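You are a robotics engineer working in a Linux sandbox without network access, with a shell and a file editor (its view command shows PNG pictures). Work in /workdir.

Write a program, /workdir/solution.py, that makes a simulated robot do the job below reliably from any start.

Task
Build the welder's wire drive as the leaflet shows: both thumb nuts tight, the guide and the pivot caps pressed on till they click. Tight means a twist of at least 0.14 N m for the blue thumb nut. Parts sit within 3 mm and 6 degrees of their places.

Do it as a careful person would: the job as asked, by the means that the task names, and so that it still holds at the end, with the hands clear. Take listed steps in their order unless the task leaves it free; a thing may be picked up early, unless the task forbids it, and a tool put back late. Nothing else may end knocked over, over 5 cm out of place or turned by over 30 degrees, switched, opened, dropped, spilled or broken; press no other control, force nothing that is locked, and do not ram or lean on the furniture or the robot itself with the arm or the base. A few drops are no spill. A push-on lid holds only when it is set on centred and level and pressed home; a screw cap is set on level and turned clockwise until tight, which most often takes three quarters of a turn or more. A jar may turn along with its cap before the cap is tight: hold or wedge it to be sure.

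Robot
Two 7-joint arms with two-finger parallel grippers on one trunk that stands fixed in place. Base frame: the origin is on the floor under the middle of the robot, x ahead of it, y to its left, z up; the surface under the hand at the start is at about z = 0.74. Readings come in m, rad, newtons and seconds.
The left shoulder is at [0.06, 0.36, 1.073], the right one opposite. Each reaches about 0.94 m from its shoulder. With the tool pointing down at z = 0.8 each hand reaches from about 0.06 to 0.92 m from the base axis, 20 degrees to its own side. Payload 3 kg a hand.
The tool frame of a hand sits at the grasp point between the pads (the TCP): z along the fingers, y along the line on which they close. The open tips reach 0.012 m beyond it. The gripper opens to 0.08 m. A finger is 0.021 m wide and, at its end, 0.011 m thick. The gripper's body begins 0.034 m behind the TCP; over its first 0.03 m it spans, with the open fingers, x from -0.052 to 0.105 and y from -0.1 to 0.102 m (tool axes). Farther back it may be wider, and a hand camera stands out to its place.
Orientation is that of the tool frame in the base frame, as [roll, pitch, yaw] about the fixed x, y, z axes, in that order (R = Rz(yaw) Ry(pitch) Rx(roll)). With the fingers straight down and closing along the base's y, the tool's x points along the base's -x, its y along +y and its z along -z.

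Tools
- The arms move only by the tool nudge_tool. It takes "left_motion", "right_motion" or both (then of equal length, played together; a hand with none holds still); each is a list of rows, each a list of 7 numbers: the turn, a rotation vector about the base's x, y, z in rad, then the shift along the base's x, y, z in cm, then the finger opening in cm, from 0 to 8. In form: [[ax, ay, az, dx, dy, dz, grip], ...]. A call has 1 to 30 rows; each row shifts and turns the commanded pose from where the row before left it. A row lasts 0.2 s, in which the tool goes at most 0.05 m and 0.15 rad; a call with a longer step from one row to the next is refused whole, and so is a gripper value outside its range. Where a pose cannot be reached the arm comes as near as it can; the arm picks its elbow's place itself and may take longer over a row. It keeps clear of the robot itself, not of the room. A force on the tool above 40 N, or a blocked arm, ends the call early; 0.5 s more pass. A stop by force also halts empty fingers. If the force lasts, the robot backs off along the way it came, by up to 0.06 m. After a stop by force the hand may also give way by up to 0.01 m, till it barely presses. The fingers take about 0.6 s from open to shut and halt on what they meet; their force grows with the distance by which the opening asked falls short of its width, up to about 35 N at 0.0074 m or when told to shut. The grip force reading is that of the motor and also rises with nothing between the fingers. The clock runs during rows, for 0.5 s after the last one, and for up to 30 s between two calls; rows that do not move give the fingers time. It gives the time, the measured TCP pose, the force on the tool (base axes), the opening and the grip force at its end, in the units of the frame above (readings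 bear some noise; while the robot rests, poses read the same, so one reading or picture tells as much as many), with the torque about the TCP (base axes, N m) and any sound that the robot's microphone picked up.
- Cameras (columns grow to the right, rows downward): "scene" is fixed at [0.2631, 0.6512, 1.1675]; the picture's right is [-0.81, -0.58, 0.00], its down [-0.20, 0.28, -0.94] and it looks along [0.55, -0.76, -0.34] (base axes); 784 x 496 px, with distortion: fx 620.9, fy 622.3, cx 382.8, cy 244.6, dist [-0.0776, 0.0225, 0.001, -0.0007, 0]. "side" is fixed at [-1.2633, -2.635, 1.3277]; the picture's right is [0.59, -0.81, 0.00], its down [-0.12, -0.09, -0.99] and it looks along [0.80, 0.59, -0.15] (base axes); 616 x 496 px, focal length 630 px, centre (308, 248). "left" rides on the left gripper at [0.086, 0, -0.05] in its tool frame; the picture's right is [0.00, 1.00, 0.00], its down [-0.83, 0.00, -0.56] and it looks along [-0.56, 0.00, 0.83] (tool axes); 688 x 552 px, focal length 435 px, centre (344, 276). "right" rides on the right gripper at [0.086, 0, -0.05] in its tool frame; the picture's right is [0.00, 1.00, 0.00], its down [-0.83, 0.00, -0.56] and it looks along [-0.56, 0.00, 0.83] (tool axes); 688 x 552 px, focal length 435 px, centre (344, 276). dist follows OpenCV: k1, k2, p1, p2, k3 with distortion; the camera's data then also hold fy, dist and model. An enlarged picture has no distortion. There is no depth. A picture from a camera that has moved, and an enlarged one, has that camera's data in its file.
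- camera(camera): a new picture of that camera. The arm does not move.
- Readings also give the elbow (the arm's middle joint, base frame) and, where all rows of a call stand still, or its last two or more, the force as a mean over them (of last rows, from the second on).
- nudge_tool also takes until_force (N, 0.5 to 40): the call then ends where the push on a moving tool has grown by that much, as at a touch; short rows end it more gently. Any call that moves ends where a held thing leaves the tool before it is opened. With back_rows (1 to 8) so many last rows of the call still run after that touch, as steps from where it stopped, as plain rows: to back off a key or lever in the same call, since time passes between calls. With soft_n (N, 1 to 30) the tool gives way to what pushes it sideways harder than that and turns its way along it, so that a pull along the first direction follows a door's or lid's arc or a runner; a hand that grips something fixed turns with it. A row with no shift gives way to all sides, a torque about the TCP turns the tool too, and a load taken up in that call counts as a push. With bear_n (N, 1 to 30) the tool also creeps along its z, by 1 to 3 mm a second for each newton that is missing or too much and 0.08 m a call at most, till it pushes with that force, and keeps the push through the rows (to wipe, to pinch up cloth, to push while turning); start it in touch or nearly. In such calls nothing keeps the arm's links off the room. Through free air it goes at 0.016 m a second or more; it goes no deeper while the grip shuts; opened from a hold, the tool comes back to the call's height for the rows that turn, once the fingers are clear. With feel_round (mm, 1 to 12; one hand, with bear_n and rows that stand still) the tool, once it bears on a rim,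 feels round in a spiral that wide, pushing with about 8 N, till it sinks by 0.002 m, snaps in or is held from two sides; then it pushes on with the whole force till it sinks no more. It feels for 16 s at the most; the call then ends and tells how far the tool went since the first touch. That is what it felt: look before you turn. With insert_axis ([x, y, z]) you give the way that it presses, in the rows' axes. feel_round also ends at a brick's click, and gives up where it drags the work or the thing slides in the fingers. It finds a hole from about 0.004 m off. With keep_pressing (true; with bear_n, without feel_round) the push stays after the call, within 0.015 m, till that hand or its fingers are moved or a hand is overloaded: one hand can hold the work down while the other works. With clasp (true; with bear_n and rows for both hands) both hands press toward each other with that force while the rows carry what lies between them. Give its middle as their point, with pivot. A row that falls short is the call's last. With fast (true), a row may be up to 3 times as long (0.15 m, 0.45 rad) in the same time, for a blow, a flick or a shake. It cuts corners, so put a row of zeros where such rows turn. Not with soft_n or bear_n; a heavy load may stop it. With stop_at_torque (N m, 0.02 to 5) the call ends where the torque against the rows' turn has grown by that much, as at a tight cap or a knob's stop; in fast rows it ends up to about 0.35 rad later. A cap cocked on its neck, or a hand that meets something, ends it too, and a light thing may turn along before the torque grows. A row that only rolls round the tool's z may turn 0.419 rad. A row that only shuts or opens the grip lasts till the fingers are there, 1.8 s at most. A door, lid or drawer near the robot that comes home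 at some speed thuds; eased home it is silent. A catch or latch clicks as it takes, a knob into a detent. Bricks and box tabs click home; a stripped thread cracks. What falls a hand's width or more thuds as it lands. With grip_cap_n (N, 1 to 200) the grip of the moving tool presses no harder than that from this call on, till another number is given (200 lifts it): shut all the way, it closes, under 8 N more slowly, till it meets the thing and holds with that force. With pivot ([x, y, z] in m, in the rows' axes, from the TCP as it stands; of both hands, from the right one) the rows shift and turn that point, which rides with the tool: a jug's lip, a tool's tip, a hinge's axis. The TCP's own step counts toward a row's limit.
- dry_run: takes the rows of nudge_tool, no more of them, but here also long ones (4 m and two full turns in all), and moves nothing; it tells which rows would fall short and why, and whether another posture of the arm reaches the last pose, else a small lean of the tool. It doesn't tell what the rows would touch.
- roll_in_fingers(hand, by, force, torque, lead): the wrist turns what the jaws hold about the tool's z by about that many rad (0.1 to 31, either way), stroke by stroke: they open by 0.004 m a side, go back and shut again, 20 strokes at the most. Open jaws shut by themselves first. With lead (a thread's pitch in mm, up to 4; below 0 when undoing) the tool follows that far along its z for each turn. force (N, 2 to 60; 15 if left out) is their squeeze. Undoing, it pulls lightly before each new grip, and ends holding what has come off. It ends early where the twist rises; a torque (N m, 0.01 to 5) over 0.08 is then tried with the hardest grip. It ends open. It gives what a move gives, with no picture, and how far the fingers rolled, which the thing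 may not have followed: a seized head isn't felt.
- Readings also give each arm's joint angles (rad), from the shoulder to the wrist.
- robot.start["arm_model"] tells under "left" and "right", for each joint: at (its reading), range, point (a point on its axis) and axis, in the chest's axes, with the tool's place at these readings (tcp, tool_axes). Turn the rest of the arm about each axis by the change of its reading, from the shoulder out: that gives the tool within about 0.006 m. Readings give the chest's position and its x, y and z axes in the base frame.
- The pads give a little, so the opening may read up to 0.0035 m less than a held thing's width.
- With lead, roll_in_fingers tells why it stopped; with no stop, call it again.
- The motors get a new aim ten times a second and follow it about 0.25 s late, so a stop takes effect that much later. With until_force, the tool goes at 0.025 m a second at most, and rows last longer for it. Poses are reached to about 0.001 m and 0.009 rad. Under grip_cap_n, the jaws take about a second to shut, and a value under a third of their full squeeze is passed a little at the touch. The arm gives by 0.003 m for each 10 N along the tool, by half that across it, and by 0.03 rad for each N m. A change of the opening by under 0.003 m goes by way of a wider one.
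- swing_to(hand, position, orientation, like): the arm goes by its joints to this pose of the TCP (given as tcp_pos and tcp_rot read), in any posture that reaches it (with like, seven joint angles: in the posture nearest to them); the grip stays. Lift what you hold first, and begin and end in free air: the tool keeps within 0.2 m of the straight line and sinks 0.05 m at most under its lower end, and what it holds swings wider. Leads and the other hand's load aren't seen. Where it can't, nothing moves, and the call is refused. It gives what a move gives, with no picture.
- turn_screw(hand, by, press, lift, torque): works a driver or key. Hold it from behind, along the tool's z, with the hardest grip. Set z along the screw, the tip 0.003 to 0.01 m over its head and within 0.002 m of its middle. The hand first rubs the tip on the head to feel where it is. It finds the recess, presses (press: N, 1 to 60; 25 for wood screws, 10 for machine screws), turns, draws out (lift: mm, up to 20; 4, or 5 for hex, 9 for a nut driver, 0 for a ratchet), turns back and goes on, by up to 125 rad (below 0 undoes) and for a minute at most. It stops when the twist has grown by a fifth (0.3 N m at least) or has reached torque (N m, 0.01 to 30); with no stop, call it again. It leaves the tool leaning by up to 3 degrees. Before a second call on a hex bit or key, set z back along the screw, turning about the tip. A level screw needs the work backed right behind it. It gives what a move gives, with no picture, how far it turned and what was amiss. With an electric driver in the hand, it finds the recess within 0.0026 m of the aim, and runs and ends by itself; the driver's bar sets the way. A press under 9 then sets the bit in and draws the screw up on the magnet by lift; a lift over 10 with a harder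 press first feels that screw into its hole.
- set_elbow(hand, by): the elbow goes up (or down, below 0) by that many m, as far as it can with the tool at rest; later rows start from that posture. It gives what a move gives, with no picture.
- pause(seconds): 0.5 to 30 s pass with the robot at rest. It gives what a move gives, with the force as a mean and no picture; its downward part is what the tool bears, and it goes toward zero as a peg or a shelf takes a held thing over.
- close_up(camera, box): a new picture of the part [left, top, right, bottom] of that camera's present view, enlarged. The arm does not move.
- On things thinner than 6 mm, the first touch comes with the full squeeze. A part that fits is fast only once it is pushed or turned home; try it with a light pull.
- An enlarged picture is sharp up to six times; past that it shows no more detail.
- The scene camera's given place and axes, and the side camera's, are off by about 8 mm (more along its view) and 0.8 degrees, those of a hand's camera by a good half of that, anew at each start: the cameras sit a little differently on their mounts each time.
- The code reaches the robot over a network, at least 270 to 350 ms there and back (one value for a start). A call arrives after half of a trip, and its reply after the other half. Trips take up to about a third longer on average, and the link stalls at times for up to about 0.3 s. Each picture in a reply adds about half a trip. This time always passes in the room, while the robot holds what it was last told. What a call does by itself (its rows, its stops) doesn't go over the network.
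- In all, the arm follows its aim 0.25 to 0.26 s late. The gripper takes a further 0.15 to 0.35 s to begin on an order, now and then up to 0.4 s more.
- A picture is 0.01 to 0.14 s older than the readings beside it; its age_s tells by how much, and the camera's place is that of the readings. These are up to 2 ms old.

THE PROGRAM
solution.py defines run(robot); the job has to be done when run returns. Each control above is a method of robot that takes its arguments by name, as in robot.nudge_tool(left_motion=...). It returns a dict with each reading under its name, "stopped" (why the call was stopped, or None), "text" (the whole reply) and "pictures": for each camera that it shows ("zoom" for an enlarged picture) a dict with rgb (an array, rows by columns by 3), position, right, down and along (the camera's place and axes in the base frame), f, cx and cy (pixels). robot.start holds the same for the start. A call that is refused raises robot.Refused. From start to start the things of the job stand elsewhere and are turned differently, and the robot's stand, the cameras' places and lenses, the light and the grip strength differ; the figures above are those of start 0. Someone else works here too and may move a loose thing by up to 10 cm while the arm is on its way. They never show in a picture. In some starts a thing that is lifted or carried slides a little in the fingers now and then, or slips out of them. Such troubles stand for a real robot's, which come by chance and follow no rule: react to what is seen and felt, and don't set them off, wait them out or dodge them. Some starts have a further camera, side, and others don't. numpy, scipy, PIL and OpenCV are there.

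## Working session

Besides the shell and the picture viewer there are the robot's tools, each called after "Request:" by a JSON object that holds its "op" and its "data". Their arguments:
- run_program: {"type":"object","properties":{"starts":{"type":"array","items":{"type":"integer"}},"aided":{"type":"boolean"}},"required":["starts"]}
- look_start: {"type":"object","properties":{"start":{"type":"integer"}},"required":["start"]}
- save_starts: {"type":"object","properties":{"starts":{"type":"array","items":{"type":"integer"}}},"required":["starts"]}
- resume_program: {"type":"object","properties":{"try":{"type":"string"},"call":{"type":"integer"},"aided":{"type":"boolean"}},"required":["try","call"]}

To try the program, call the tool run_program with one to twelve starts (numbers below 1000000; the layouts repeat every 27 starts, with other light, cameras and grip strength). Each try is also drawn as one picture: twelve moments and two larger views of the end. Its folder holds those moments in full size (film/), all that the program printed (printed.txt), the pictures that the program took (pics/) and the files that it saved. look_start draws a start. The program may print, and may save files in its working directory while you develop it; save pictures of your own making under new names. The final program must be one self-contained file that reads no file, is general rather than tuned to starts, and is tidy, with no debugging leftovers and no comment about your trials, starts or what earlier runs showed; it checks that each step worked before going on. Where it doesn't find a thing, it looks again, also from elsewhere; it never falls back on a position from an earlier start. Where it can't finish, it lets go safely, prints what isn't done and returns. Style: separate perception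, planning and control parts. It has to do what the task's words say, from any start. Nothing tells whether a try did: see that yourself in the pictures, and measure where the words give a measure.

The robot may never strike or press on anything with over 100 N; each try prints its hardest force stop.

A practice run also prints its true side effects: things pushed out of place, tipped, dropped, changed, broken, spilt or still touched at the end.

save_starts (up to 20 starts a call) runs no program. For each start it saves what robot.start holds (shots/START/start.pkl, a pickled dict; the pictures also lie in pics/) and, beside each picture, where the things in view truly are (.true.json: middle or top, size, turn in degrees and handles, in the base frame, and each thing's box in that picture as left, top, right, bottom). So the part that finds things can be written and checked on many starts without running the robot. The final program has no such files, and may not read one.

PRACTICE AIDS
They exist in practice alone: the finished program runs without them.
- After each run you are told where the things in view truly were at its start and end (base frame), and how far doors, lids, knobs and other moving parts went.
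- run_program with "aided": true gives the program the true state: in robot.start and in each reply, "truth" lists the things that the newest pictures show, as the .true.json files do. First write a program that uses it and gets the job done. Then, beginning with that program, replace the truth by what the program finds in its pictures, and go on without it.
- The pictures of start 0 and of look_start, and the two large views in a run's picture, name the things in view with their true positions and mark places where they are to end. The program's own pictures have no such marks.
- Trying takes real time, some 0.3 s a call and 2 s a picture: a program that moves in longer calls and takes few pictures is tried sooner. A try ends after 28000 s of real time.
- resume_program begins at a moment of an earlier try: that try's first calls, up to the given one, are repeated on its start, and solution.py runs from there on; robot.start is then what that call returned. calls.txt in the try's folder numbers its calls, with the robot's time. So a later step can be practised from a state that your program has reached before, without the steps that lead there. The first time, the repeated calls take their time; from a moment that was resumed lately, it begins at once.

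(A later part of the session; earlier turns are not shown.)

```bash
cd /workdir && cat src/a_model.py
```

```text
"""Builds the welder's wire drive with a two-armed robot.

The file has five parts: the model (sizes of the robot and of the parts), perception,
planning, control, and the job that ties them together. Lengths are in metres.
"""
import re
from contextlib import suppress
from dataclasses import dataclass, field, replace
from functools import cache
from itertools import chain, combinations, permutations, product

import cv2
import numpy as np
from scipy.ndimage import gaussian_filter1d, map_coordinates, maximum_filter1d
from scipy.optimize import least_squares
from scipy.spatial.transform import Rotation

# ======================================================================================
# Model
# ======================================================================================

MM = 0.001
DEG = np.pi / 180
UP, LEVEL = np.array([0.0, 0.0, 1.0]), np.array([1.0, 1.0, 0.0])


def millimetres(*rows):
    return tuple(tuple(value * MM for value in row) for row in rows)


# The robot. Tool axes: z along the fingers, y along the closing line, x toward the camera.
SHOULDER = {"left": np.array([0.06, 0.36, 1.073]), "right": np.array([0.06, -0.36, 1.073])}
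YAW_RANGE = {"left": (-3.648, 2.077), "right": (-2.077, 3.648)}  # from the arm's bearing
ARM_LENGTH, WRIST_OFFSET, WRIST_TO_TCP = 0.719, 0.088, 0.207
TOOL_DOWN = np.diag([-1.0, 1.0, -1.0])
CAMERA_AT = np.array([0.086, 0.0, -0.0504])
CAMERA_ALONG = np.array([-0.5623, 0.0, 0.827])
TIP = 12 * MM
FINGER_HALF_WIDTH = 10.5 * MM
FINGER_PROFILE = millimetres((12, 11), (2, 14), (-8, 17), (-20, 22), (-30, 27))  # (z, thickness)
BODY_PROFILES = (  # half the width along y, and corners (x, z): housing, box behind it, camera, wrist
    (102 * MM, millimetres((-33, -105), (-20, -34), (20, -34), (33, -105))),
    (16 * MM, millimetres((-55, -87), (-55, -46), (-20, -46))),
    (16 * MM, millimetres((30, -90), (74, -65), (98, -48), (114, -72))),
    (45 * MM, millimetres((-46, -140), (-46, -100), (-30, -100))))
FULL_OPEN = 80 * MM
JAW_PLAY = 4.5 * MM
ARM_GIVE = 0.3 * MM  # for each newton along the fingers
TURN_STEP, ROLL_STEP = 0.135, 0.3  # per row: any turn, and a turn about the fingers
LONGEST_TURN, LONGEST_SHIFT = 0.149, 49 * MM  # the most that a row may ask

TABLE_Z = 0.74
BOARD_HEIGHT, BOARD_HALF = 20 * MM, 125 * MM
PLATE_HEIGHT, PLATE_HALF = 46 * MM, np.array([102, 66]) * MM

# The plate's frame: origin in the middle of its top face, x along its length, y to the motor.
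SCREWS = np.array([[-90, -54, 1], [90, -54, 1], [90, 54, 1], [-90, 54, 1]]) * MM
SCREW_RADIUS = 3.5 * MM
THREAD_PITCH = 1 * MM


def rot_z(angle):
    c, s = np.cos(angle), np.sin(angle)
    return np.array([[c, -s, 0.0], [s, c, 0.0], [0.0, 0.0, 1.0]])


def rot_y(angle):
    c, s = np.cos(angle), np.sin(angle)
    return np.array([[c, 0.0, s], [0.0, 1.0, 0.0], [-s, 0.0, c]])


def wrap(angle, period=2 * np.pi):
    return (angle + period / 2) % period - period / 2


def norm(vector):
    return np.linalg.norm(vector, axis=-1)


def grid_round(centre, radius, step):
    ticks = np.arange(-radius, radius + step, step)
    offsets = np.stack(np.meshgrid(ticks, ticks, [0.0]), axis=-1).reshape(-1, 3)
    return centre + offsets[norm(offsets) <= radius]


@dataclass
class Pose:
    """Place and turn about the vertical of a thing that stands upright."""
    pos: np.ndarray
    yaw: float = 0.0

    def place(self, local):
        return self.pos + np.asarray(local) @ rot_z(self.yaw).T

    def local(self, points):
        return (np.asarray(points) - self.pos) @ rot_z(self.yaw)

    def raised(self, height):
        return replace(self, pos=self.pos + height * UP)


@dataclass
class ToolPose(Pose):
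    """Pose of a hand. At yaw 0 its camera is on the robot's side; a positive lean
    swings the fingertips away from the camera, about the closing line."""
    lean: float = 0.0

    @property
    def axes(self):
        return rot_z(self.yaw) @ rot_y(-self.lean) @ TOOL_DOWN

    def shifted(self, shift):
        return replace(self, pos=self.pos + shift)

    def at_least(self, z):
        return self.raised(max(0.0, z - self.pos[2]))

    def blend(self, other, share):
        return ToolPose(self.pos + share * (other.pos - self.pos),
                        self.yaw + share * (other.yaw - self.yaw),
                        self.lean + share * (other.lean - self.lean))


@dataclass(frozen=True)
class Grip:
    """A way to hold a part: the jaws' width, the height of the fingertips over its foot,
    the middle between the pads on its x axis (and `aside` of it), and the closing line's angle to
    its y axis (None: any). Jaws on `flat` faces square the part up, so they may come down `askew`."""
    width: float
    tips: float
    offset: float = 0.0
    angle: float | None = None
    flat: bool = False
    askew: float = 0.0
    aside: float = 0.0

    @property
    def middle(self):
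        return np.array([self.offset, self.aside, 0.0])

    @property
    def opening(self):
        span = (self.width + 2 * FINGER_HALF_WIDTH * abs(np.sin(self.askew))) / np.cos(self.askew)
        return min(span + 2 * JAW_PLAY, FULL_OPEN)


@dataclass(frozen=True)
class Solid:
    """An upright piece of a part, in mm: a rectangle round a point of the part's x axis, grown by a radius.
    `rims` tells how many times the edges of its ends count in a picture."""
    radius: float
    low: float
    high: float
    x: float = 0.0
    half: tuple = (0.0, 0.0)
    rims: int = 1

    def farthest(self, ways):
        """The points of its cross-section that lie farthest along these level ways."""
        return [self.x, 0] + np.sign(ways) * self.half + self.radius * ways / np.maximum(norm(ways), 1e-9)[..., None]

    def extent(self, way):
        return self.farthest(way[:2]) @ way[:2] + max(self.low * way[2], self.high * way[2])

    def encloses(self, points):
        beyond = np.abs(points[..., :2] - [self.x, 0]) - self.half
        gap = norm(np.maximum(beyond, 0)) + np.minimum(beyond.max(axis=-1), 0) - self.radius
        return np.maximum(gap, np.maximum(self.low - points[..., 2], points[..., 2] - self.high)) < -0.25


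@dataclass(frozen=True, eq=False)
class Fall:
    """How a part of some kind lies when it has fallen over: its axes and its foot in a level frame
    under its middle, whose x axis points to the side that has to go up, by `turn_up`, to tip it back."""
    kind: "Kind"
    axes: np.ndarray
    foot: np.ndarray
    turn_up: float

    @property
    def upside_down(self):
        return self.axes[2, 2] < -0.99


@dataclass(frozen=True, eq=False)
class Kind:
    """A kind of part. Its frame has the origin at the foot of its bore. `bulk` lists upright
    cylinders (x, y, radius, top) that cover it; `period` is the turn after which it looks
    the same (0: it is round). Each way of lying after a `fall` counts as a kind of its own."""
    name: str
    height: float
    bulk: tuple
    grips: tuple
    period: float = 0.0
    fall: Fall | None = None

    @property
    def standing(self):
        return self.fall.kind if self.fall else self

    @property
    def middle(self):
        """Its middle, on its foot."""
        x, y, radius, _ = np.array(self.bulk).T
        return np.array([(x - radius).min() + (x + radius).max(), (y - radius).min() + (y + radius).max(), 0]) / 2

    @property
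    def radius(self):
        bulk = np.array(self.bulk)
        return (norm(bulk[:, :2] - self.middle[:2]) + bulk[:, 2]).max()


GEAR = Kind("black roll gear", 16 * MM, millimetres((0, 0, 24, 10), (0, 0, 10, 16)),
            (Grip(47.5 * MM, 2.5 * MM), Grip(20 * MM, 11.5 * MM)))
PINION = Kind("brass pinion", 21 * MM, millimetres((0, 0, 18, 10), (0, 0, 9, 21)), (Grip(18 * MM, 12.5 * MM),))
GUIDE = Kind("white wire guide", 28 * MM, millimetres((0, 0, 10.5, 28)),
             (Grip(15 * MM, 16 * MM, 0, 0.0, True), Grip(12 * MM, 21.5 * MM, 0, 90 * DEG, True)), np.pi)
ROLL = Kind("silver feed roll", 12 * MM, millimetres((0, 0, 18, 12)), (Grip(36 * MM, 2 * MM), Grip(36 * MM, 7 * MM)))
NUT = Kind("blue thumb nut", 20 * MM, millimetres((0, 0, 13, 20)), (Grip(26 * MM, 12 * MM),))
ARM = Kind("red pressure arm", 24 * MM,
           millimetres((0, 0, 10, 24), (15, 0, 9, 24), (25, 0, 9, 24), (35, 0, 9, 24), (45, 0, 8, 26), (45, 0, 13, 12)),
           (Grip(20 * MM, 12 * MM, 0, 0.0), Grip(63 * MM, 13.5 * MM, 21.5 * MM, 90 * DEG),
            *(Grip(15 * MM, 13.5 * MM, 33 * MM, 0.0, True, askew * DEG) for askew in (0, -15, 15, -30, 30))), 2 * np.pi)
CAP = Kind("yellow pivot cap", 14 * MM, millimetres((0, 0, 9, 14)), (Grip(18 * MM, 5 * MM), Grip(18 * MM, 9 * MM)))
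SNAPPING = (GUIDE, CAP)
FASTENED = (*SNAPPING, NUT)


SOLIDS = {  # a bore counts as a solid within the others
    GEAR: (Solid(23.5, 0, 10, rims=0), Solid(19.3, 0, 10), Solid(9.8, 10, 16), Solid(5.3, 0, 16)),
    PINION: (Solid(17.5, 0, 10, rims=0), Solid(13.3, 0, 10), Solid(8.9, 10, 21), Solid(4.3, 0, 21)),
    GUIDE: (Solid(0, 0.2, 9.9, half=(5.8, 7.3)), Solid(0, 11.1, 27.8, half=(5.8, 7.3)),
            Solid(0, 14.2, 17.8, half=(10.3, 1.8)), Solid(0, 0.2, 9, half=(3.2, 4.6), rims=3)),
    ROLL: (Solid(17.8, 0, 12), Solid(5.6, 0, 12)),
    NUT: (Solid(12.6, 8, 19.7), Solid(8.9, 0, 8), Solid(3.3, 0, 4, rims=3)),
    ARM: (Solid(9.8, 0, 24), Solid(4.2, 0, 24), Solid(7.4, 13, 23, 22.5, (22.5, 0)),
          Solid(12.7, 0, 12, 45), Solid(3.8, 23, 26, 45)),
    CAP: (Solid(8.9, 0, 13.6), Solid(4.2, 0, 9, rims=2)),
}


def extent(kind, way):
    """How far an upright part reaches from its origin along this way."""
    return max(solid.extent(way) for solid in SOLIDS[kind]) * MM


def fallen_kind(kind, spin, tilt, turn_up, *pinches, period=2 * np.pi):
    """A part that is turned about its own axis and then tilted, in degrees. Each pinch gives the jaws' width,
    the part's point (x, z) between them and their shifts along the level x, in mm, and their angle."""
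    axes = Rotation.from_euler("zy", (spin, tilt), degrees=True).as_matrix()
    high, low = (np.array([extent(kind, sign * way) for way in axes]) for sign in (1, -1))
    foot, height = np.r_[(low - high)[:2] / 2, low[2]], high[2] + low[2]
    balls = [(foot + axes @ [x, y, z], radius) for x, y, radius, top in kind.bulk
             for z in (min(radius, top / 2), max(top - radius, top / 2))]
    bulk = tuple((x, y, radius, min(z + radius, height)) for (x, y, z), radius in balls)
    grips = []
    for width, point, shifts, angle in pinches:
        x, y, z = foot + axes @ np.insert(point, 1, 0) * MM
        grips += [Grip(width * MM, max(2.5 * MM, z - 8 * MM), x + shift * MM, angle and angle * DEG, aside=y)
                  for shift in shifts]
    return Kind(f"fallen {kind.name}", height, bulk, tuple(grips), period, Fall(kind, axes, foot, turn_up * DEG))


def fallen_round(kind, tilt, turn_up):
    """A round part is taken across its widest piece; one that lies nearly level, from any side."""
    solid, level = SOLIDS[kind][0], not 20 < tilt < 160
    waist = kind.grips[0].width / MM, (0, (solid.low + solid.high) / 2)
    pinches = [(*waist, (0,), None)] * level + [(*waist, (3, 7, 10), 0)] * (tilt < 180)
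    return fallen_kind(kind, 0, tilt, turn_up, *pinches, period=2 * np.pi * (tilt < 180))


END_TO_END = (30, (0, 14), (0,), 90)
BOSS, ROLLER = (20, (0, 12), (0,), 0), (26, (45, 6), (0,), 0)
FALLEN = (
    *(fallen_kind(GUIDE, spin, tilt, turn_up, (width, (0, 14), (shift,), 0), END_TO_END)
      for spin, tilt, turn_up, width, shift in ((0, 73.5, 66, 15, 11), (0, 112, 40, 15, 8), (90, 90, 76, 12, 18),
                                                (38, 90, 76, 18, 18), (-38, 90, 76, 18, 18))),
    fallen_kind(GUIDE, 0, 180, 75, (15, (0, 7), (0,), 0), period=np.pi),
    *(fallen_kind(ARM, sign * spin, tilt, turn_up, (63, (21.5, 18), (9,), 0), (span, (0, 12), (0,), 90))
      for sign in (-1, 1) for spin, tilt, turn_up, span in ((86.2, 90, 66, 25), (92.7, 112, 35, 28))),
    fallen_kind(ARM, 90, 180, 75, (68, (24, 4), (0,), 0), (20, (0, 6), (0,), 90)),
    *(fallen_kind(ARM, spin, tilt, 0, BOSS, ROLLER) for spin in (0, 180) for tilt in (13, 19, 25, 155)),
    *(fallen_round(kind, tilt, 0) for kind in (GEAR, PINION, ROLL) for tilt in range(17, 60, 10)),
    *(fallen_round(*way) for way in ((GEAR, 90, 55), (GEAR, 180, 88), (PINION, 90, 60), (PINION, 129, 80),
                                     (PINION, 180, 70), (ROLL, 90, 55), (NUT, 65, 50), (NUT, 77, 60), (NUT, 90, 72),
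                                     (NUT, 180, 72), (CAP, 90, 65), (CAP, 180, 70))))
SHAFT_GRIP = Grip(10 * MM, 9 * MM)


@dataclass(frozen=True)
class Seat:
    """Where a part belongs in the plate's frame, and the height of the pin that it goes on."""
    kind: Kind
    x: float
    y: float
    z: float
    pin_top: float
    yaw: float = 0.0

    @property
    def pin_length(self):
        return self.pin_top - self.z

    def on(self, plate):
        return Pose(plate.place([self.x, self.y, self.z]), plate.yaw + self.yaw)

    def __str__(self):
        return f"{self.kind.name} at ({self.x / MM:.0f}, {self.y / MM:.0f}) mm on the plate"


def seat_of(kind, x, y, z, pin_top, yaw=0.0):
    return Seat(kind, x * MM, y * MM, z * MM, pin_top * MM, yaw * DEG)


SEATED, ENGAGED = 2.5 * MM, 4 * MM  # the most height over a seat, the least depth on a pin

# The leaflet's steps, in their order. An arm is aimed midway between its roll and its stop pin.
SEATS = (
    seat_of(GEAR, -30, -8, 0, 34), seat_of(GEAR, 30, -8, 0, 34),
    seat_of(PINION, 0, -32, 0, 18),
    seat_of(GUIDE, 0, 11, 6, 15),
    seat_of(ROLL, -30, -8, 16, 34), seat_of(ROLL, 30, -8, 16, 34),
    seat_of(NUT, -30, -8, 28, 34), seat_of(NUT, 30, -8, 28, 34),
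    seat_of(ARM, -75, 24.5, 16, 49, 0.8), seat_of(ARM, 75, 24.5, 16, 49, 179.2),
    seat_of(CAP, -75, 24.5, 40, 49), seat_of(CAP, 75, 24.5, 40, 49),
)

# What stands on the bare plate, and the plate itself with its motor, as (x, y, radius, top).
PLATE_PINS = millimetres((-30, -8, 5, 34), (30, -8, 5, 34), (0, -32, 4, 18), (-75, 24.5, 4, 49), (75, 24.5, 4, 49),
                         (-50, 36.5, 3, 38), (50, 36.5, 3, 38))
PLATE_BOSSES = millimetres((-75, 24.5, 10, 16), (75, 24.5, 10, 16))
PLATE_BULK = PLATE_PINS + PLATE_BOSSES + millimetres(
    (0, 11, 8, 15), (40, 80, 24, -4), (40, 102, 26, -4), (28, 118, 12, -4), (53, 118, 12, -4),
    *((sign * x, *rest) for sign in (-1, 1)
      for x, *rest in ((94, 4, 4.5, 28), (94, 12, 4.5, 28), (89, 8, 2.5, 24.5), (100.5, 8, 2.5, 24.5))),
    *((x, y, 24, 0) for x in np.linspace(-85, 85, 7) for y in np.linspace(-48, 48, 4)))
BOARD_BULK = millimetres((0, 0, 120, 0), *((x, y, radius, 0) for half, count, radius in ((117.5, 20, 9), (100, 7, 22))
                                           for x, y in product(np.linspace(-half, half, count), repeat=2)
                                           if max(abs(x), abs(y)) == half))


def placed_bulk(bulk, pose):
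    """Cylinders of a thing as rows of (x, y, top, radius) in the base frame."""
    bulk = np.array(bulk)
    return np.column_stack([pose.place(bulk[:, [0, 1, 3]]), bulk[:, 2]])


def gap_between(one, other):
    """The least level gap between two sets of placed cylinders."""
    return (norm(one[:, None, :2] - other[:, :2]) - one[:, None, 3] - other[:, 3]).min(initial=1.0)


@dataclass(eq=False)
class Part:
    kind: Kind
    pose: Pose

    @property
    def bulk(self):
        return placed_bulk(self.kind.bulk, self.pose)

    @property
    def centre(self):
        return self.pose.place(self.kind.middle + self.kind.height / 2 * UP)

    def is_same(self, other):
        """Whether the two may be one part, seen in different ways."""
        return self.kind.standing is other.kind.standing and norm(self.centre - other.centre) < 12 * MM

    def is_at(self, other):
        return self.kind is other.kind and norm(self.pose.pos[:2] - other.pose.pos[:2]) < 10 * MM


@dataclass
class Hold:
    """How a part sits in a hand: its pose in the hand's level frame, and the hand's pose when it took it."""
    kind: Kind
    grip: Grip
    within: Pose
    taken_at: ToolPose

    @classmethod
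    def of(cls, part, grip, tool):
        """The hold that comes about when the jaws close on a standing part and centre it."""
        middle = tool.local(part.pose.place(grip.middle)) * [1, 0, 1]
        yaw = part.pose.yaw - tool.yaw
        if grip.flat:
            yaw -= wrap(yaw + grip.angle, np.pi)
        return cls(part.kind, grip, Pose(middle - rot_z(yaw) @ grip.middle, yaw), tool)

    def part_at(self, tool):
        return Pose(tool.place(self.within.pos), tool.yaw + self.within.yaw)

    def tool_at(self, pose, yaw):
        """The hand's pose that brings the part there, at a yaw near this one."""
        if self.kind.period:
            yaw += wrap(pose.yaw - self.within.yaw - yaw, self.kind.period)
        return ToolPose(pose.pos - rot_z(yaw) @ self.within.pos, yaw, self.taken_at.lean)


@dataclass
class Bench:
    """What is known of the things on the table."""
    plate: Pose
    board: Pose | None = None
    loose: list = field(default_factory=list)
    fitted: list = field(default_factory=list)
    failed_picks: list = field(default_factory=list)

    @property
    def table_z(self):
        return self.plate.pos[2] - PLATE_HEIGHT

    @property
    def far_edge(self):
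        return self.corners()[:, 0].max()

    def corners(self):
        signs = np.array([[1, 1, 0], [1, -1, 0], [-1, -1, 0], [-1, 1, 0]])
        return np.concatenate([self.plate.place(signs * np.r_[PLATE_HALF, 0]), self.board.place(signs * BOARD_HALF)])

    def spots(self, step, margin):
        """Places on the board, on the plate and on the table between them."""
        hull = cv2.convexHull(np.float32(self.corners()[:, :2]))
        spots = grid_round(self.corners().mean(axis=0), 0.3, step)
        return self.on_surface(spots[[cv2.pointPolygonTest(hull, (x, y), True) > margin for x, y, _ in spots]])

    def to_board_edge(self, points):
        return np.abs(BOARD_HALF - np.abs(self.board.local(points)[..., :2]).max(axis=-1))

    def on_surface(self, points):
        """The points, set down on the plate, the board or the table."""
        on_plate = (np.abs(self.plate.local(points)[..., :2]) < PLATE_HALF).all(axis=-1)
        on_board = (np.abs(self.board.local(points)[..., :2]) < BOARD_HALF).all(axis=-1)
        z = np.select([on_plate, on_board], [self.plate.pos[2], self.board.pos[2]], self.table_z)
        return np.concatenate([points[..., :2], z[..., None]], axis=-1)

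    def obstacles(self, but=None):
        fitted = [placed_bulk(seat.kind.bulk, seat.on(self.plate)) for seat in self.fitted]
        loose = [part.bulk for part in self.loose if part is not but]
        bases = [placed_bulk(PLATE_BULK, self.plate), placed_bulk(BOARD_BULK, self.board)]
        return np.concatenate(bases + fitted + loose)

    def failures_at(self, pose):
        """How often a hand has failed to take a part in about this pose."""
        return sum(norm(pose.pos - other.pos) < 10 * MM and abs(wrap(pose.yaw - other.yaw, np.pi)) < 25 * DEG
                   for other in self.failed_picks)

    def is_on_pin(self, part):
        return part.pose.pos[2] > self.plate.pos[2] + 3 * MM

    def knows(self, part):
        return any(part.is_at(known) for known in self.loose)

    def enter(self, part, unseen):
        """Lists a part. If none of its kind is missing, it takes the place of the nearest unseen one."""
        kind = part.kind.standing
        if self.knows(part):
            return
        stale = [known for known in unseen if known.kind.standing is kind and known in self.loose]
        if stale and kind not in self.missing():
            self.loose.remove(min(stale, key=lambda known: norm(known.pose.pos - part.pose.pos)))
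        if kind in self.missing():
            self.loose.append(part)

    def unfitted(self):
        return [seat.kind for seat in SEATS if seat not in self.fitted]

    def missing(self):
        """The kinds of the parts that are neither fitted nor known to be somewhere."""
        kinds = self.unfitted()
        for part in self.loose:
            kinds.remove(part.kind.standing)
        return kinds
```

```bash
cd /workdir && cat src/b_perception.py
```

```text
# ======================================================================================
# Perception
# ======================================================================================

class View:
    """A picture of a hand camera. `mount` corrects the camera's given place (three shifts
    and three turns in its own axes). Pixel (0, 0) is the middle of the first pixel."""

    def __init__(self, picture, mount=np.zeros(6)):
        self.picture = picture
        self.rgb = picture["rgb"]
        self.f = picture["f"]
        self.centre = np.array([picture["cx"], picture["cy"]]) - 0.5
        u, _, vt = np.linalg.svd(np.column_stack([picture["right"], picture["down"], picture["along"]]))
        self.origin = np.asarray(picture["position"]) + u @ vt @ mount[:3]
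        self.axes = u @ vt @ cv2.Rodrigues(mount[3:])[0]
        self.derived = {}

    def scale(self, point):
        """Pixels to the metre at this point."""
        return self.f / max((point - self.origin) @ self.axes[:, 2], 0.03)

    def project(self, points, shifts=np.zeros(3)):
        x, y, z = (points @ axis + (shifts - self.origin) @ axis for axis in self.axes.T)
        scale = self.f / np.maximum(z, 1e-3)
        return np.stack([self.centre[0] + x * scale, self.centre[1] + y * scale], axis=-1)

    def to_level(self, pixels, z):
        q = (np.asarray(pixels, float) - self.centre) / self.f
        rays = np.concatenate([q, np.ones_like(q[..., :1])], axis=-1) @ self.axes.T
        return self.origin + rays * (z - self.origin[2]) / np.minimum(rays[..., 2:], -1e-3)

    def inside(self, pixels, margin=0):
        height, width = self.rgb.shape[:2]
        u, v = pixels[..., 0], pixels[..., 1]
        return (u >= margin) & (u <= width - 1 - margin) & (v >= margin) & (v <= height - 1 - margin)

    def shows_well(self, points):
        """Whether the points are clear of the picture's border and of the fingers."""
        pixels = self.project(points)
        return self.inside(pixels, 30) & (pixels[..., 1] < 0.66 * len(self.rgb))

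    def remembered(self, make, *settings):
        """The image that `make` derives from this picture; it is made only once."""
        if (make, settings) not in self.derived:
            self.derived[make, settings] = make(self.rgb, *settings)
        return self.derived[make, settings]

    def edges(self, point):
        """The picture's edge field, at a blur that suits things near this point."""
        return self.remembered(edge_field, max(1.0, round(2 * 0.6 * MM * self.scale(point)) / 2))


def pick(image, pixels):
    """The values of an image at the pixels nearest to these."""
    u, v = (np.clip(np.rint(pixels[..., k]).astype(int), 0, image.shape[1 - k] - 1) for k in range(2))
    return image[v, u]


def tones(rgb, blur):
    """The picture with its dark tones spread out, blurred by so many pixels."""
    return cv2.GaussianBlur(np.sqrt(rgb.astype(np.float32) + 6), (0, 0), blur)


def edge_field(rgb, blur):
    """For each pixel a complex number: the edge's strength (under 1) at twice its normal's angle."""
    image = tones(rgb, blur)
    du, dv = (cv2.Sobel(image, cv2.CV_32F, *order) * blur / 8 for order in ((1, 0), (0, 1)))
    doubled = (du ** 2 - dv ** 2).sum(axis=2) + 2j * (du * dv).sum(axis=2)
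    strength = np.sqrt(np.abs(doubled))
    return doubled / np.maximum(strength, 1e-6) / (strength + 0.3)


def colour_mask(rgb, bounds):
    """Where (red over green, blue over green, brightness) lie within the bounds."""
    red, green, blue = cv2.split(cv2.GaussianBlur(rgb, (0, 0), 0.8).astype(np.float32) + 2)
    return cv2.inRange(cv2.merge([red / green, blue / green, (red + green + blue) / 3 - 2]), *bounds) // 255


# ---- outlines and their fit to a picture ---------------------------------------------

def ring(radius, z, x=0.0, y=0.0, span=(0, 360)):
    """Rows of (point, tangent) along a level circle, from sizes in mm."""
    count = int(np.clip(3 * radius, 20, 44) * (span[1] - span[0]) / 360)
    angle = (span[0] + (span[1] - span[0]) * (np.arange(count) + 0.5) / count) * DEG
    out = np.column_stack([np.cos(angle), np.sin(angle), 0 * angle])
    return np.stack([(radius * out + [x, y, z]) * MM, np.cross(UP, out)], axis=1)


def stroke(start, end, count=9):
    start, end = np.array(start, float), np.array(end, float)
    points = start + np.linspace(0.12, 0.88, count)[:, None] * (end - start)
    return np.stack([points * MM, np.tile((end - start) / norm(end - start), (count, 1))], axis=1)


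def flanks(start, end, radius, eye, count):
    """The two sides of a cylinder as seen from the eye."""
    side = np.cross(np.subtract(end, start), eye - start)
    side *= radius / max(norm(side), 1e-6)
    return np.concatenate([stroke(start + way, end + way, count) for way in (side, -side)])


def box_rim(half_x, half_y, z):
    corners = np.array([[half_x, -half_y, z], [half_x, half_y, z], [-half_x, half_y, z], [-half_x, -half_y, z]])
    return np.concatenate([stroke(corners[k], corners[(k + 1) % 4]) for k in range(4)])


def moved_outline(outline, axes, shift):
    return outline @ axes.T + [shift, np.zeros(3)]


def project_outline(view, outline, pos, axes):
    """Pixels and unit normals of an outline that has this place and these axes, and which are in view."""
    points = pos + outline[:, 0] @ axes.T
    pixels = view.project(points)
    along = view.project(points + 0.2 * MM * outline[:, 1] @ axes.T) - pixels
    normals = along[:, ::-1] * [1, -1] / np.maximum(norm(along), 1e-9)[:, None]
    return pixels, normals, view.inside(pixels, 2)


def outline_score(view, edges, outline, places, axes):
    """From 0 (no edges along the outline) toward 1, for each of the places; they lie close together."""
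    _, normals, _ = project_outline(view, outline, np.reshape(places, (-1, 3)).mean(axis=0), axes)
    pixels = view.project(outline[:, 0] @ axes.T, places[..., None, :])
    seen, match = view.inside(pixels, 2), (pick(edges, pixels) * (normals @ [1, -1j]) ** 2).real
    return (match * seen).sum(axis=-1) / np.maximum(seen.sum(axis=-1), 0.4 * len(outline))


def nearest_edges(image, pixels, normals, reach):
    """For each pixel, the offset along its normal of a strong edge close by, and a weight."""
    offsets = np.linspace(-2.5 * reach, 2.5 * reach, 41)
    step = offsets[1] - offsets[0]
    where = np.moveaxis(pixels[:, None] + offsets[:, None] * normals[:, None], -1, 0)[::-1]
    profile = np.stack([map_coordinates(image[..., k], where, order=1, mode="nearest") for k in range(3)], axis=-1)
    slope = norm(gaussian_filter1d(profile, max(0.7 / step, 0.8), axis=1, order=1, mode="nearest")) / step
    peak = (slope[:, 1:-1] >= slope[:, :-2]) & (slope[:, 1:-1] > slope[:, 2:])
    merit = np.sqrt(slope[:, 1:-1]) * np.exp(-0.5 * (offsets[1:-1] / reach) ** 2) * peak
    best = merit.argmax(axis=1) + 1
    before, at, after = (slope[np.arange(len(pixels)), best + k] for k in (-1, 0, 1))
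    refined = offsets[best] + 0.5 * step * (before - after) / np.minimum(before - 2 * at + after, -1e-9)
    found = merit.max(axis=1) > 0
    return np.where(found, refined, 0), found * at / (at + 0.15)


def polish(view, outline, placement, start, spread):
    """Fits the numbers that `placement` turns into (place, axes), so that the outline lies on
    the picture's edges; they are expected within `spread` of zero."""
    x, spread = np.array(start, float), np.array(spread)
    scale = view.scale(placement(x)[0])
    tight = max(0.2 * MM * scale, 0.5)
    for reach in (1.0 * MM, 0.6 * MM, 0.4 * MM):
        pixels, normals, seen = project_outline(view, outline, *placement(x))
        if seen.sum() < 10:
            break
        pixels, normals, used = pixels[seen], normals[seen], outline[seen, 0]
        offsets, weights = nearest_edges(view.remembered(tones, 0.8), pixels, normals, max(reach * scale, 1.0))

        def residuals(x):
            pos, axes = placement(x)
            gaps = ((view.project(pos + used @ axes.T) - pixels) * normals).sum(axis=1) - offsets
            return np.r_[weights * np.arcsinh(gaps / tight), x / spread]

        x = least_squares(residuals, x, x_scale=spread, ftol=1e-4).x
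    return x


def calibrate(sightings, points_of, start):
    """Fits a camera's mount and the numbers that `points_of` turns into points, to several
    (picture, {point's index: pixel}). Gives both, and the typical residual in pixels."""
    def residuals(x):
        points = points_of(x[6:])
        errors = [View(picture, x[:6]).project(points[list(pixels)]) - np.array(list(pixels.values()))
                  for picture, pixels in sightings if pixels]
        return np.r_[np.concatenate(errors).ravel(), 0.1 * x[:3] / (6 * MM), 0.1 * x[3:6] / (0.5 * DEG)]

    fit = least_squares(residuals, np.r_[np.zeros(6), start], x_scale=MM, loss="soft_l1", f_scale=0.3, ftol=1e-6)
    return fit.x[:6], fit.x[6:], 1.5 * np.median(np.abs(fit.fun[:-6]))


# ---- the parts -----------------------------------------------------------------------

@dataclass(frozen=True)
class Look:
    """How a kind of part shows: the least score that counts as a match, the bounds of its
    colour, points on its top that have this colour, and its edges."""
    least: float
    colour: tuple
    face: np.ndarray
    outline: np.ndarray


def look_of(least, colour, face, *edges):
    return Look(least, colour, np.array(face, float) * MM, np.concatenate(edges))


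def cross(radius, z):
    return [(radius, 0, z), (-radius, 0, z), (0, radius, z), (0, -radius, z)]


EDGE_STEP, TILE, FAINT = 1.8, 70 * MM, 0.24
BLACK = ((0.7, 0.75, 0), (1.35, 1.5, 135))
RED = ((1.7, 0.5, 20), (9, 2, 255))
BRASS = ((0.95, 0.1, 40), (1.7, 0.82, 255))
PALE = ((0.8, 0.84, 70), (1.2, 1.25, 255))
BLUE = ((0.3, 1.2, 30), (1.0, 3, 255))
YELLOW = ((1.0, 0.05, 50), (1.6, 0.5, 255))
WOOD = ((1.07, 0.5, 45), (1.5, 0.85, 255))
LOOKS = {
    GEAR: look_of(0.28, BLACK, cross(7.7, 16) + cross(15, 10), ring(19.3, 10), ring(9.8, 16), ring(5.3, 16)),
    PINION: look_of(0.38, BRASS, cross(6.6, 21), ring(13.3, 10), ring(8.9, 21), ring(4.3, 21)),
    GUIDE: look_of(0.52, PALE, cross(3.5, 28) + [(0, 0, 28)], box_rim(5.8, 7.3, 27.6)),
    ROLL: look_of(0.45, PALE, cross(12, 12), ring(17.7, 12), ring(5.6, 12)),
    NUT: look_of(0.4, BLUE, cross(9, 20) + [(0, 0, 20)], ring(12.5, 19.3)),
    ARM: look_of(0.45, RED, [(34, 0, 23), (15, 0, 23)] + cross(8.2, 24),
                 ring(9.8, 24, span=(50, 310)), ring(4.2, 24), ring(3.8, 26, 45), ring(7.4, 23, 45, span=(-90, 90)),
                 stroke((7, 7.4, 23), (47, 7.4, 23)), stroke((7, -7.4, 23), (47, -7.4, 23))),
    CAP: look_of(0.5, YELLOW, cross(5.5, 14) + [(0, 0, 14)], ring(8.8, 12.9)),
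}


CORES = {GEAR: cross(15, 5), PINION: cross(10, 5) + cross(6, 17), GUIDE: cross(3, 4) + cross(3, 24), ROLL: cross(12, 6),
         NUT: cross(8, 15) + cross(5, 4), ARM: cross(6.5, 5) + [(0, 6, 20), (0, -6, 20), (18, 0, 18), (30, 0, 18)],
         CAP: cross(5.5, 7)}
LOOKS |= {kind: Look(0.3, LOOKS[kind.standing].colour, kind.fall.foot + np.array(CORES[kind.standing]) * MM @ kind.fall.axes.T, None)
          for kind in FALLEN}


def rim_of(solid, z):
    """Rows of (point, tangent) round a solid, evenly spaced."""
    angle = (np.arange(361) + 0.5) * DEG
    loop = solid.farthest(np.column_stack([np.cos(angle), np.sin(angle)]))
    length = np.r_[0, np.cumsum(norm(np.diff(loop, axis=0)))]
    marks = np.arange(EDGE_STEP / 2, length[-1], EDGE_STEP)
    at, ahead = (np.column_stack([np.interp(marks + lead, length, values) for values in (*loop.T, 0 * length + z)])
                 for lead in (0, 0.01))
    return np.stack([at * MM, (ahead - at) / norm(ahead - at)[:, None]], axis=1)


def evened(edges, eye):
    """The edges, spaced anew so that they weigh alike in all directions of the picture; a straight line won't match."""
    across = edges[:, 1] @ np.linalg.svd(eye[None])[2][1:].T @ [1, 1j]
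    lengths, directions = np.abs(across), np.exp(2j * np.angle(across))
    weights = np.cumsum(lengths * (1 - (directions * np.average(directions, weights=lengths).conj()).real))
    count = int(lengths.sum())
    return edges[np.searchsorted(weights, (np.arange(count) + 0.5) / count * weights[-1])]


@cache
def visible_edges(kind, eye):
    """The edges of an upright part that show from this direction."""
    eye, pieces = np.array(eye) / norm(eye), []
    for solid in SOLIDS[kind]:
        ways = [[-eye[1], eye[0]], [eye[1], -eye[0]]] if solid.radius else list(product((-1, 1), repeat=2))
        pieces += [rim_of(solid, z) for z in (solid.low, solid.high)] * solid.rims
        pieces += [stroke((*xy, solid.low), (*xy, solid.high), int((solid.high - solid.low) / EDGE_STEP))
                   for xy in solid.farthest(np.array(ways))]
    edges = np.concatenate(pieces)
    rays = edges[:, :1] / MM + np.geomspace(0.7, 60, 20)[:, None] * eye
    hidden = np.any([solid.encloses(rays) for solid in SOLIDS[kind]], axis=(0, 2))
    return evened(edges[~hidden], eye)


def whole_outline(kind, view, pose):
    """All the edges of a part that show in this view."""
    axes, foot = (kind.fall.axes, kind.fall.foot) if kind.fall else (np.eye(3), np.zeros(3))
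    eye = pose.local(view.origin) @ axes
    return moved_outline(visible_edges(kind.standing, tuple(np.rint(10 * eye / norm(eye)))), axes, foot)


def outline_of(kind, view, pose):
    return whole_outline(kind, view, pose) if kind.fall else LOOKS[kind].outline


def likely_places(view, kind, places):
    """Those of the places at which the picture has a part's colour, and edges that run in various directions."""
    pixels = view.project(places + np.median(LOOKS[kind].face[:, 2]) * UP)
    places, pixels = places[view.inside(pixels)], pixels[view.inside(pixels)]
    if not len(places):
        return places
    edges, window = view.edges(places.mean(axis=0)), (int(2 * kind.radius * view.scale(places.mean(axis=0))),) * 2
    edges = edges * (np.abs(edges) > 0.25)
    tint, strength, real, imag = (cv2.blur(np.float32(image), window) for image in (
        view.remembered(colour_mask, LOOKS[kind].colour), np.abs(edges), edges.real, edges.imag))
    return places[pick((tint > 0.08) & (strength - np.hypot(real, imag) > 0.1), pixels)]


def search(view, kind, places, count=1, yaws=None, glints=0):
    """The best poses of a kind of part among these places of its foot, with their scores.
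    So many points of its face may have another colour than its own as `glints` allows."""
    look = LOOKS[kind]
    if yaws is None:
        places, yaws = likely_places(view, kind, places), np.arange(0, max(kind.period, 1e-3), 2 * MM / kind.radius)
    places = places[view.inside(view.project(places + np.median(look.face[:, 2]) * UP))]
    if not len(places):
        return []
    mask, edges = view.remembered(colour_mask, look.colour), view.edges(places.mean(axis=0))
    tiles, rows = np.rint((places - places.mean(axis=0)) / TILE) @ [100, 1, 0], [np.zeros((0, 5))]
    for kept, yaw in product([places[tiles == tile] for tile in np.unique(tiles)], yaws):
        axes = rot_z(yaw)
        face = view.project(look.face @ axes.T, kept[:, None])
        kept = kept[((pick(mask, face) == 0) & view.inside(face)).sum(axis=1) <= glints]
        if len(kept):
            outline = outline_of(kind, view, Pose(kept.mean(axis=0), yaw))
            kept = kept[outline_score(view, edges, outline[::5], kept, axes) > 0.3 * look.least]
        if len(kept):
            rows.append(np.c_[kept, np.full(len(kept), yaw), outline_score(view, edges, outline, kept, axes)])
    rows, found = np.concatenate(rows), []
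    while len(rows) and len(found) < count:
        best = rows[rows[:, 4].argmax()]
        found.append((Pose(best[:3], best[3]), best[4]))
        rows = rows[norm(rows[:, :2] - best[:2]) > 17 * MM]
    return found


def refine(view, kind, pose):
    """The pose of a standing part, fitted to the picture's edges."""
    def placement(x):
        return pose.pos + [x[0], x[1], 0], rot_z(pose.yaw + x[2] * (kind.period > 0))

    x = polish(view, outline_of(kind, view, pose), placement, np.zeros(3), [3 * MM, 3 * MM, 5 * DEG])
    return Pose(placement(x)[0], pose.yaw + x[2])


def locate(view, kind, guesses, radius, turn=12 * DEG, strictness=1.0):
    """The pose of a part that stands within this radius and turn of one of the guessed poses, or None."""
    turns = np.arange(-turn, turn + DEG, 3 * DEG) if kind.period else np.zeros(1)
    found = [search(view, kind, grid_round(near.pos, radius, 0.8 * MM), yaws=near.yaw + turns, glints=1)
             for near in guesses]
    pose, score = max(chain(*found), key=lambda pair: pair[1], default=(None, 0.0))
    note("locate", kind, score, pose and (pose.pos - guesses[0].pos) / MM, *(s for _, s in chain(*found)))
    return refine(view, kind, pose) if score > strictness * LOOKS[kind].least else None


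def lookalikes(kind, pose):
    """The poses that are hard to tell from this one at a distance: an arm may have its ends swapped."""
    return [pose, Pose(pose.place(2 * kind.middle), pose.yaw + np.pi)] if kind is ARM else [pose]


def find_parts(view, places, wanted, taken=()):
    """The parts of the wanted kinds that are at these places, clear of the parts already taken."""
    seen = [(score - LOOKS[kind].least, Part(kind, pose))
            for kind in dict.fromkeys(wanted) for pose, score in search(view, kind, places, 5)]
    parts = []
    for margin, part in sorted(seen, key=lambda pair: -pair[0]):
        room = wanted.count(part.kind) > sum(other.kind is part.kind for other in parts)
        if margin > 0 and room and all(gap_between(part.bulk, other.bulk) > -6 * MM for other in [*parts, *taken]):
            parts.append(Part(part.kind, refine(view, part.kind, part.pose)))
    return parts


def evidence(part, view, score):
    """A match counts for more, the more edges it rests on."""
    return (score - 0.27) * len(whole_outline(part.kind, view, part.pose))


def find_suspects(view, places, kinds):
    """What may be fallen parts of these kinds, the likeliest first."""
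    seen = [(Part(kind, pose), score) for kind in FALLEN if kind.standing in kinds
            for pose, score in search(view, kind, places, 6) if score > FAINT]
    return [part for part, score in sorted(seen, key=lambda pair: -evidence(pair[0], view, pair[1]))]


def triangulate(views, part, eye):
    """The part, slid along the line of sight from the eye to where all of the pictures show it best, and their scores."""
    kind, pose = part.kind, part.pose
    slides = np.linspace(-12, 12, 25)[:, None] * MM * (eye - pose.pos) / norm(eye - pose.pos)
    places = (grid_round(pose.pos, 1.7 * MM, 0.8 * MM)[:, None] + slides).reshape(-1, 3)
    yaws = pose.yaw + np.array([-4, -2, 0, 2, 4] if kind.period else [0]) * DEG
    scores = np.array([[outline_score(view, view.edges(pose.pos), whole_outline(kind, view, pose), places, rot_z(yaw))
                        for view in views] for yaw in yaws])
    turn, place = np.unravel_index(scores.sum(axis=1).argmax(), (len(yaws), len(places)))
    return Part(kind, Pose(places[place], yaws[turn])), scores[turn, :, place]


def identify(views, standing, middle, levels, taken):
    """The part of this kind that the pictures show near this point, however it lies, and on about
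    one of these levels; None if they show none but those already taken."""
    best, found = -np.inf, None
    for kind, view, level in product((kind for kind in LOOKS if kind.standing is standing), views, levels):
        for pose, score in search(view, kind, grid_round(np.r_[middle[:2], level], 26 * MM + norm(kind.middle), 1.2 * MM), 2):
            if score > FAINT:
                part, scores = triangulate(views, Part(kind, pose), view.origin)
                weight = sum(map(evidence, [part] * len(views), views, scores))
                if weight > best and np.sort(scores)[-2:].mean() > 0.35 and not any(map(part.is_same, taken)):
                    note("identify", kind, scores, weight, part.pose.pos / MM, part.pose.yaw / DEG)
                    best, found = weight, part
    return found


def calibrate_on_parts(pictures, parts):
    """A camera's mount from several pictures of the same parts, and the residual in pixels."""
    mount, tops = np.zeros(6), np.array([part.pose.raised(part.kind.height).pos for part in parts])
    for radius in (16 * MM, 5 * MM):
        sightings = []
        for picture in pictures:
            view, pixels = View(picture, mount), {}
            for k, (part, top) in enumerate(zip(parts, tops)):
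                pose = locate(view, part.kind, [Pose(top - part.kind.height * UP, part.pose.yaw)], radius, 3 * DEG)
                if pose:
                    pixels[k] = view.project(pose.raised(part.kind.height).pos)
            sightings.append((picture, pixels))
        note("sightings", [len(pixels) for _, pixels in sightings])
        if sum(len(pixels) >= 3 for _, pixels in sightings) < 3:
            return mount, np.inf
        mount, x, residual = calibrate(sightings, lambda x: np.c_[x.reshape(-1, 2), tops[:, 2]], tops[:, :2].ravel())
        tops[:, :2] = x.reshape(-1, 2)
    return mount, residual


def points_on(view, part, pixels):
    """Where the pixels' rays first meet the part; NaN for those that miss it."""
    points, bulk = np.full((len(pixels), 3), np.nan), part.bulk
    for z in np.arange(part.pose.pos[2], bulk[:, 2].max() + 0.5 * MM, 0.5 * MM):
        at = view.to_level(pixels, z)
        hit = ((norm(at[:, None, :2] - bulk[:, :2]) < bulk[:, 3] + 0.7 * MM) & (z < bulk[:, 2] + 0.5 * MM)).any(axis=1)
        points[hit] = at[hit]
    return points


def slide_in_hand(hold, before, tool, after):
    """How far a held part has sunk and pitched between two pictures, and how well its edges
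    match then (1 at best). `tool` is the hand's pose in the first picture."""
    part = Part(hold.kind, hold.part_at(tool))
    edges = before.edges(part.pose.pos)
    pixels = np.argwhere(edges[::2, ::4].real < -0.15)[:, ::-1] * [4, 2]
    points = tool.local(points_on(before, part, pixels))
    between_pads = np.abs(points[:, 1]) < hold.grip.width / 2 - 2 * MM
    points, edges = points[between_pads], pick(edges, pixels[between_pads])
    later = after.edges(after.origin + after.axes @ before.axes.T @ (part.pose.pos - before.origin))
    sinks, results = np.arange(-3, 12, 0.25) * MM, []
    for pitch in np.arange(-12, 13, 2) * DEG:
        moved = tool.place(points @ rot_y(pitch).T - sinks[:, None, None] * UP)
        seen = after.project(after.origin + (moved - before.origin) @ before.axes @ after.axes.T)
        match = (pick(later, seen) * edges.conj()).real.sum(axis=1) / max((np.abs(edges) ** 2).sum(), 1.0)
        results.append((match.max() - 0.005 * abs(pitch) / DEG, sinks[match.argmax()], pitch))
    match, sunk, pitch = max(results)
    return sunk, pitch, match


def find_on_pin(view, seat, plate):
    """The pose of a part that is on this seat's pin, at any height; None if it doesn't show there."""
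    target, look = seat.on(plate), LOOKS[seat.kind]
    across = np.cross(UP, target.pos - view.origin)
    heights = np.arange(-4 * MM, seat.pin_length + 4 * MM, 0.4 * MM)
    places = (target.pos + heights[:, None, None] * UP
              + np.linspace(-2 * MM, 2 * MM, 9)[:, None] * across / norm(across)).reshape(-1, 3)
    best, pose = 0.8 * look.least, None
    for yaw in target.yaw + (np.arange(-22, 23) * DEG if seat.kind.period else np.zeros(1)):
        face = view.project(places[:, None] + look.face @ rot_z(yaw).T)
        tinted = pick(view.remembered(colour_mask, look.colour), face).mean(axis=1) > 0.45
        scores = tinted * outline_score(view, view.edges(target.pos), look.outline, places, rot_z(yaw))
        if scores.max() > best:
            best, pose = scores.max(), Pose(np.r_[target.pos[:2], places[scores.argmax(), 2]], yaw)
    note("seat score", best)
    return pose


def is_seated(seen, target):
    return seen.pos[2] - target.pos[2] < 3.2 * MM


# ---- the board -----------------------------------------------------------------------

def find_board(view, z):
    """The pose of the parts board's top as far as it shows, and whether all of it does."""
    wood = cv2.morphologyEx(view.remembered(colour_mask, WOOD), cv2.MORPH_OPEN, np.ones((5, 5), np.uint8))
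    contours, _ = cv2.findContours(wood, cv2.RETR_EXTERNAL, cv2.CHAIN_APPROX_SIMPLE)
    for contour in sorted(contours, key=cv2.contourArea, reverse=True):
        middle, sides, angle = cv2.minAreaRect(np.float32(view.to_level(contour[:, 0], z)[:, :2]))
        if min(sides) > 0.5 * BOARD_HALF and max(sides) < 2.5 * BOARD_HALF:
            return Pose(np.r_[middle, z], angle * DEG), np.allclose(sides, 2 * BOARD_HALF, atol=18 * MM)
    return None, False


# ---- the plate -----------------------------------------------------------------------

def find_screw_heads(view, z):
    """Pixels of the dark round spots that have the size of a screw head at this height."""
    grey = cv2.GaussianBlur(view.rgb.astype(np.float32).mean(axis=2), (0, 0), 0.7)
    reach = int(np.clip(5 * view.f * SCREW_RADIUS / (view.origin[2] - z), 15, 151)) | 1
    ground = cv2.morphologyEx(grey, cv2.MORPH_CLOSE, np.ones((reach, reach), np.uint8))
    count, labels, stats, _ = cv2.connectedComponentsWithStats(np.uint8(grey < 0.55 * ground))
    heads = []
    for k in range(1, count):
        left, top, width, height, area = stats[k]
        if area < 12 or not view.inside(np.array([[left, top], [left + width, top + height]]), 5).all():
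            continue
        window, corner = np.s_[top - 5:top + height + 5, left - 5:left + width + 5], np.array([left, top]) - 5
        core, patch = np.uint8(labels[window] == k), grey[window]
        spot = view.to_level(np.argwhere(core)[:, ::-1] + corner, z)[:, :2]
        radii = 2 * np.sqrt(np.maximum(np.linalg.eigvalsh(np.cov(spot.T)), 0)) / SCREW_RADIUS
        near = cv2.dilate(core, np.ones((5, 5), np.uint8))
        rim = cv2.dilate(core, np.ones((7, 7), np.uint8)) > near
        dark, light = np.percentile(patch[core > 0], 30), np.median(patch[rim])
        if radii[0] < 0.72 or radii[1] > 1.45 or dark > 0.5 * light or np.percentile(patch[rim], 5) < 0.65 * light:
            continue
        weight = np.clip(((light - patch) / (light - dark) - 0.25) / 0.5, 0, 1) * near
        rows, columns = np.indices(patch.shape)
        heads.append(np.array([(weight * columns).sum(), (weight * rows).sum()]) / weight.sum() + corner)
    return np.array(heads).reshape(-1, 2)


def fit_flat(local, seen):
    """The upright pose that best lays the local points on the seen ones."""
    a, b = local - local.mean(axis=0), seen - seen.mean(axis=0)
    yaw = np.arctan2((a[:, 0] * b[:, 1] - a[:, 1] * b[:, 0]).sum(), (a[:, :2] * b[:, :2]).sum())
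    return Pose(seen.mean(axis=0) - rot_z(yaw) @ local.mean(axis=0), yaw)


def plate_score(view, plate, fitted):
    """How well the plate's pins and the parts on them show at this pose."""
    eye = plate.local(view.origin) / MM
    pieces = [ring(radius, top, x, y) for x, y, radius, top in np.array(PLATE_BOSSES) / MM]
    pieces += [flanks([x, y, 0.4 * top], [x, y, 0.9 * top], radius, eye, 5)
               for x, y, radius, top in np.array(PLATE_PINS) / MM]
    for seat in {(seat.x, seat.y): seat for seat in fitted}.values():
        pieces.append(moved_outline(LOOKS[seat.kind].outline, rot_z(seat.yaw), [seat.x, seat.y, seat.z]))
    return outline_score(view, view.edges(plate.pos), np.concatenate(pieces), plate.pos, rot_z(plate.yaw))


def plate_poses(view, z, tolerance):
    """The poses of the plate that lay two or more of its screws on dark spots, each with {screw's index: pixel}."""
    pixels = find_screw_heads(view, z + SCREWS[0, 2])
    spots = view.to_level(pixels, z + SCREWS[0, 2])
    for i, j in combinations(range(len(spots)), 2):
        for a, b in permutations(range(len(SCREWS)), 2):
            if abs(norm(SCREWS[a] - SCREWS[b]) - norm(spots[i] - spots[j])) < tolerance:
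                gaps = norm(fit_flat(SCREWS[[a, b]], spots[[i, j]]).place(SCREWS)[:, None] - spots)
                found = np.flatnonzero(gaps.min(axis=1) < 1.5 * tolerance)
                which = gaps[found].argmin(axis=1)
                yield fit_flat(SCREWS[found], spots[which]), dict(zip(found, pixels[which]))


def plate_shift(one, other):
    return norm(one.place(SCREWS) - other.place(SCREWS)).max()


def find_plate(view, z, fitted, tolerance, near=None):
    """The plate's pose and the pixels of its screws, or (None, {}). A pose close to the one
    that it is known to be `near` needs no further proof."""
    best, result = 0.15, (None, {})
    for pose, screws in plate_poses(view, z, tolerance):
        if near and plate_shift(pose, near) < 4 * tolerance:
            score = len(screws)
        else:
            score = plate_score(view, pose, fitted) * (1 + 0.3 * (len(screws) - 2))
        if score > best:
            best, result = score, (pose, screws)
    note("plate score", best, list(map(int, result[1])))
    return result


def is_plate_at(view, plate, fitted):
    """Whether a screw, or else the pins, show where they are at this pose."""
    spots = view.to_level(find_screw_heads(view, plate.pos[2] + SCREWS[0, 2]), plate.pos[2] + SCREWS[0, 2])
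    return (norm(spots[:, None] - plate.place(SCREWS)) < 2.5 * MM).any() or plate_score(view, plate, fitted) > 0.06


def calibrate_on_plate(sightings, plate):
    mount, x, residual = calibrate(sightings, lambda x: Pose(x[:3], x[3]).place(SCREWS), np.r_[plate.pos, plate.yaw])
    return mount, Pose(x[:3], x[3]), residual
```

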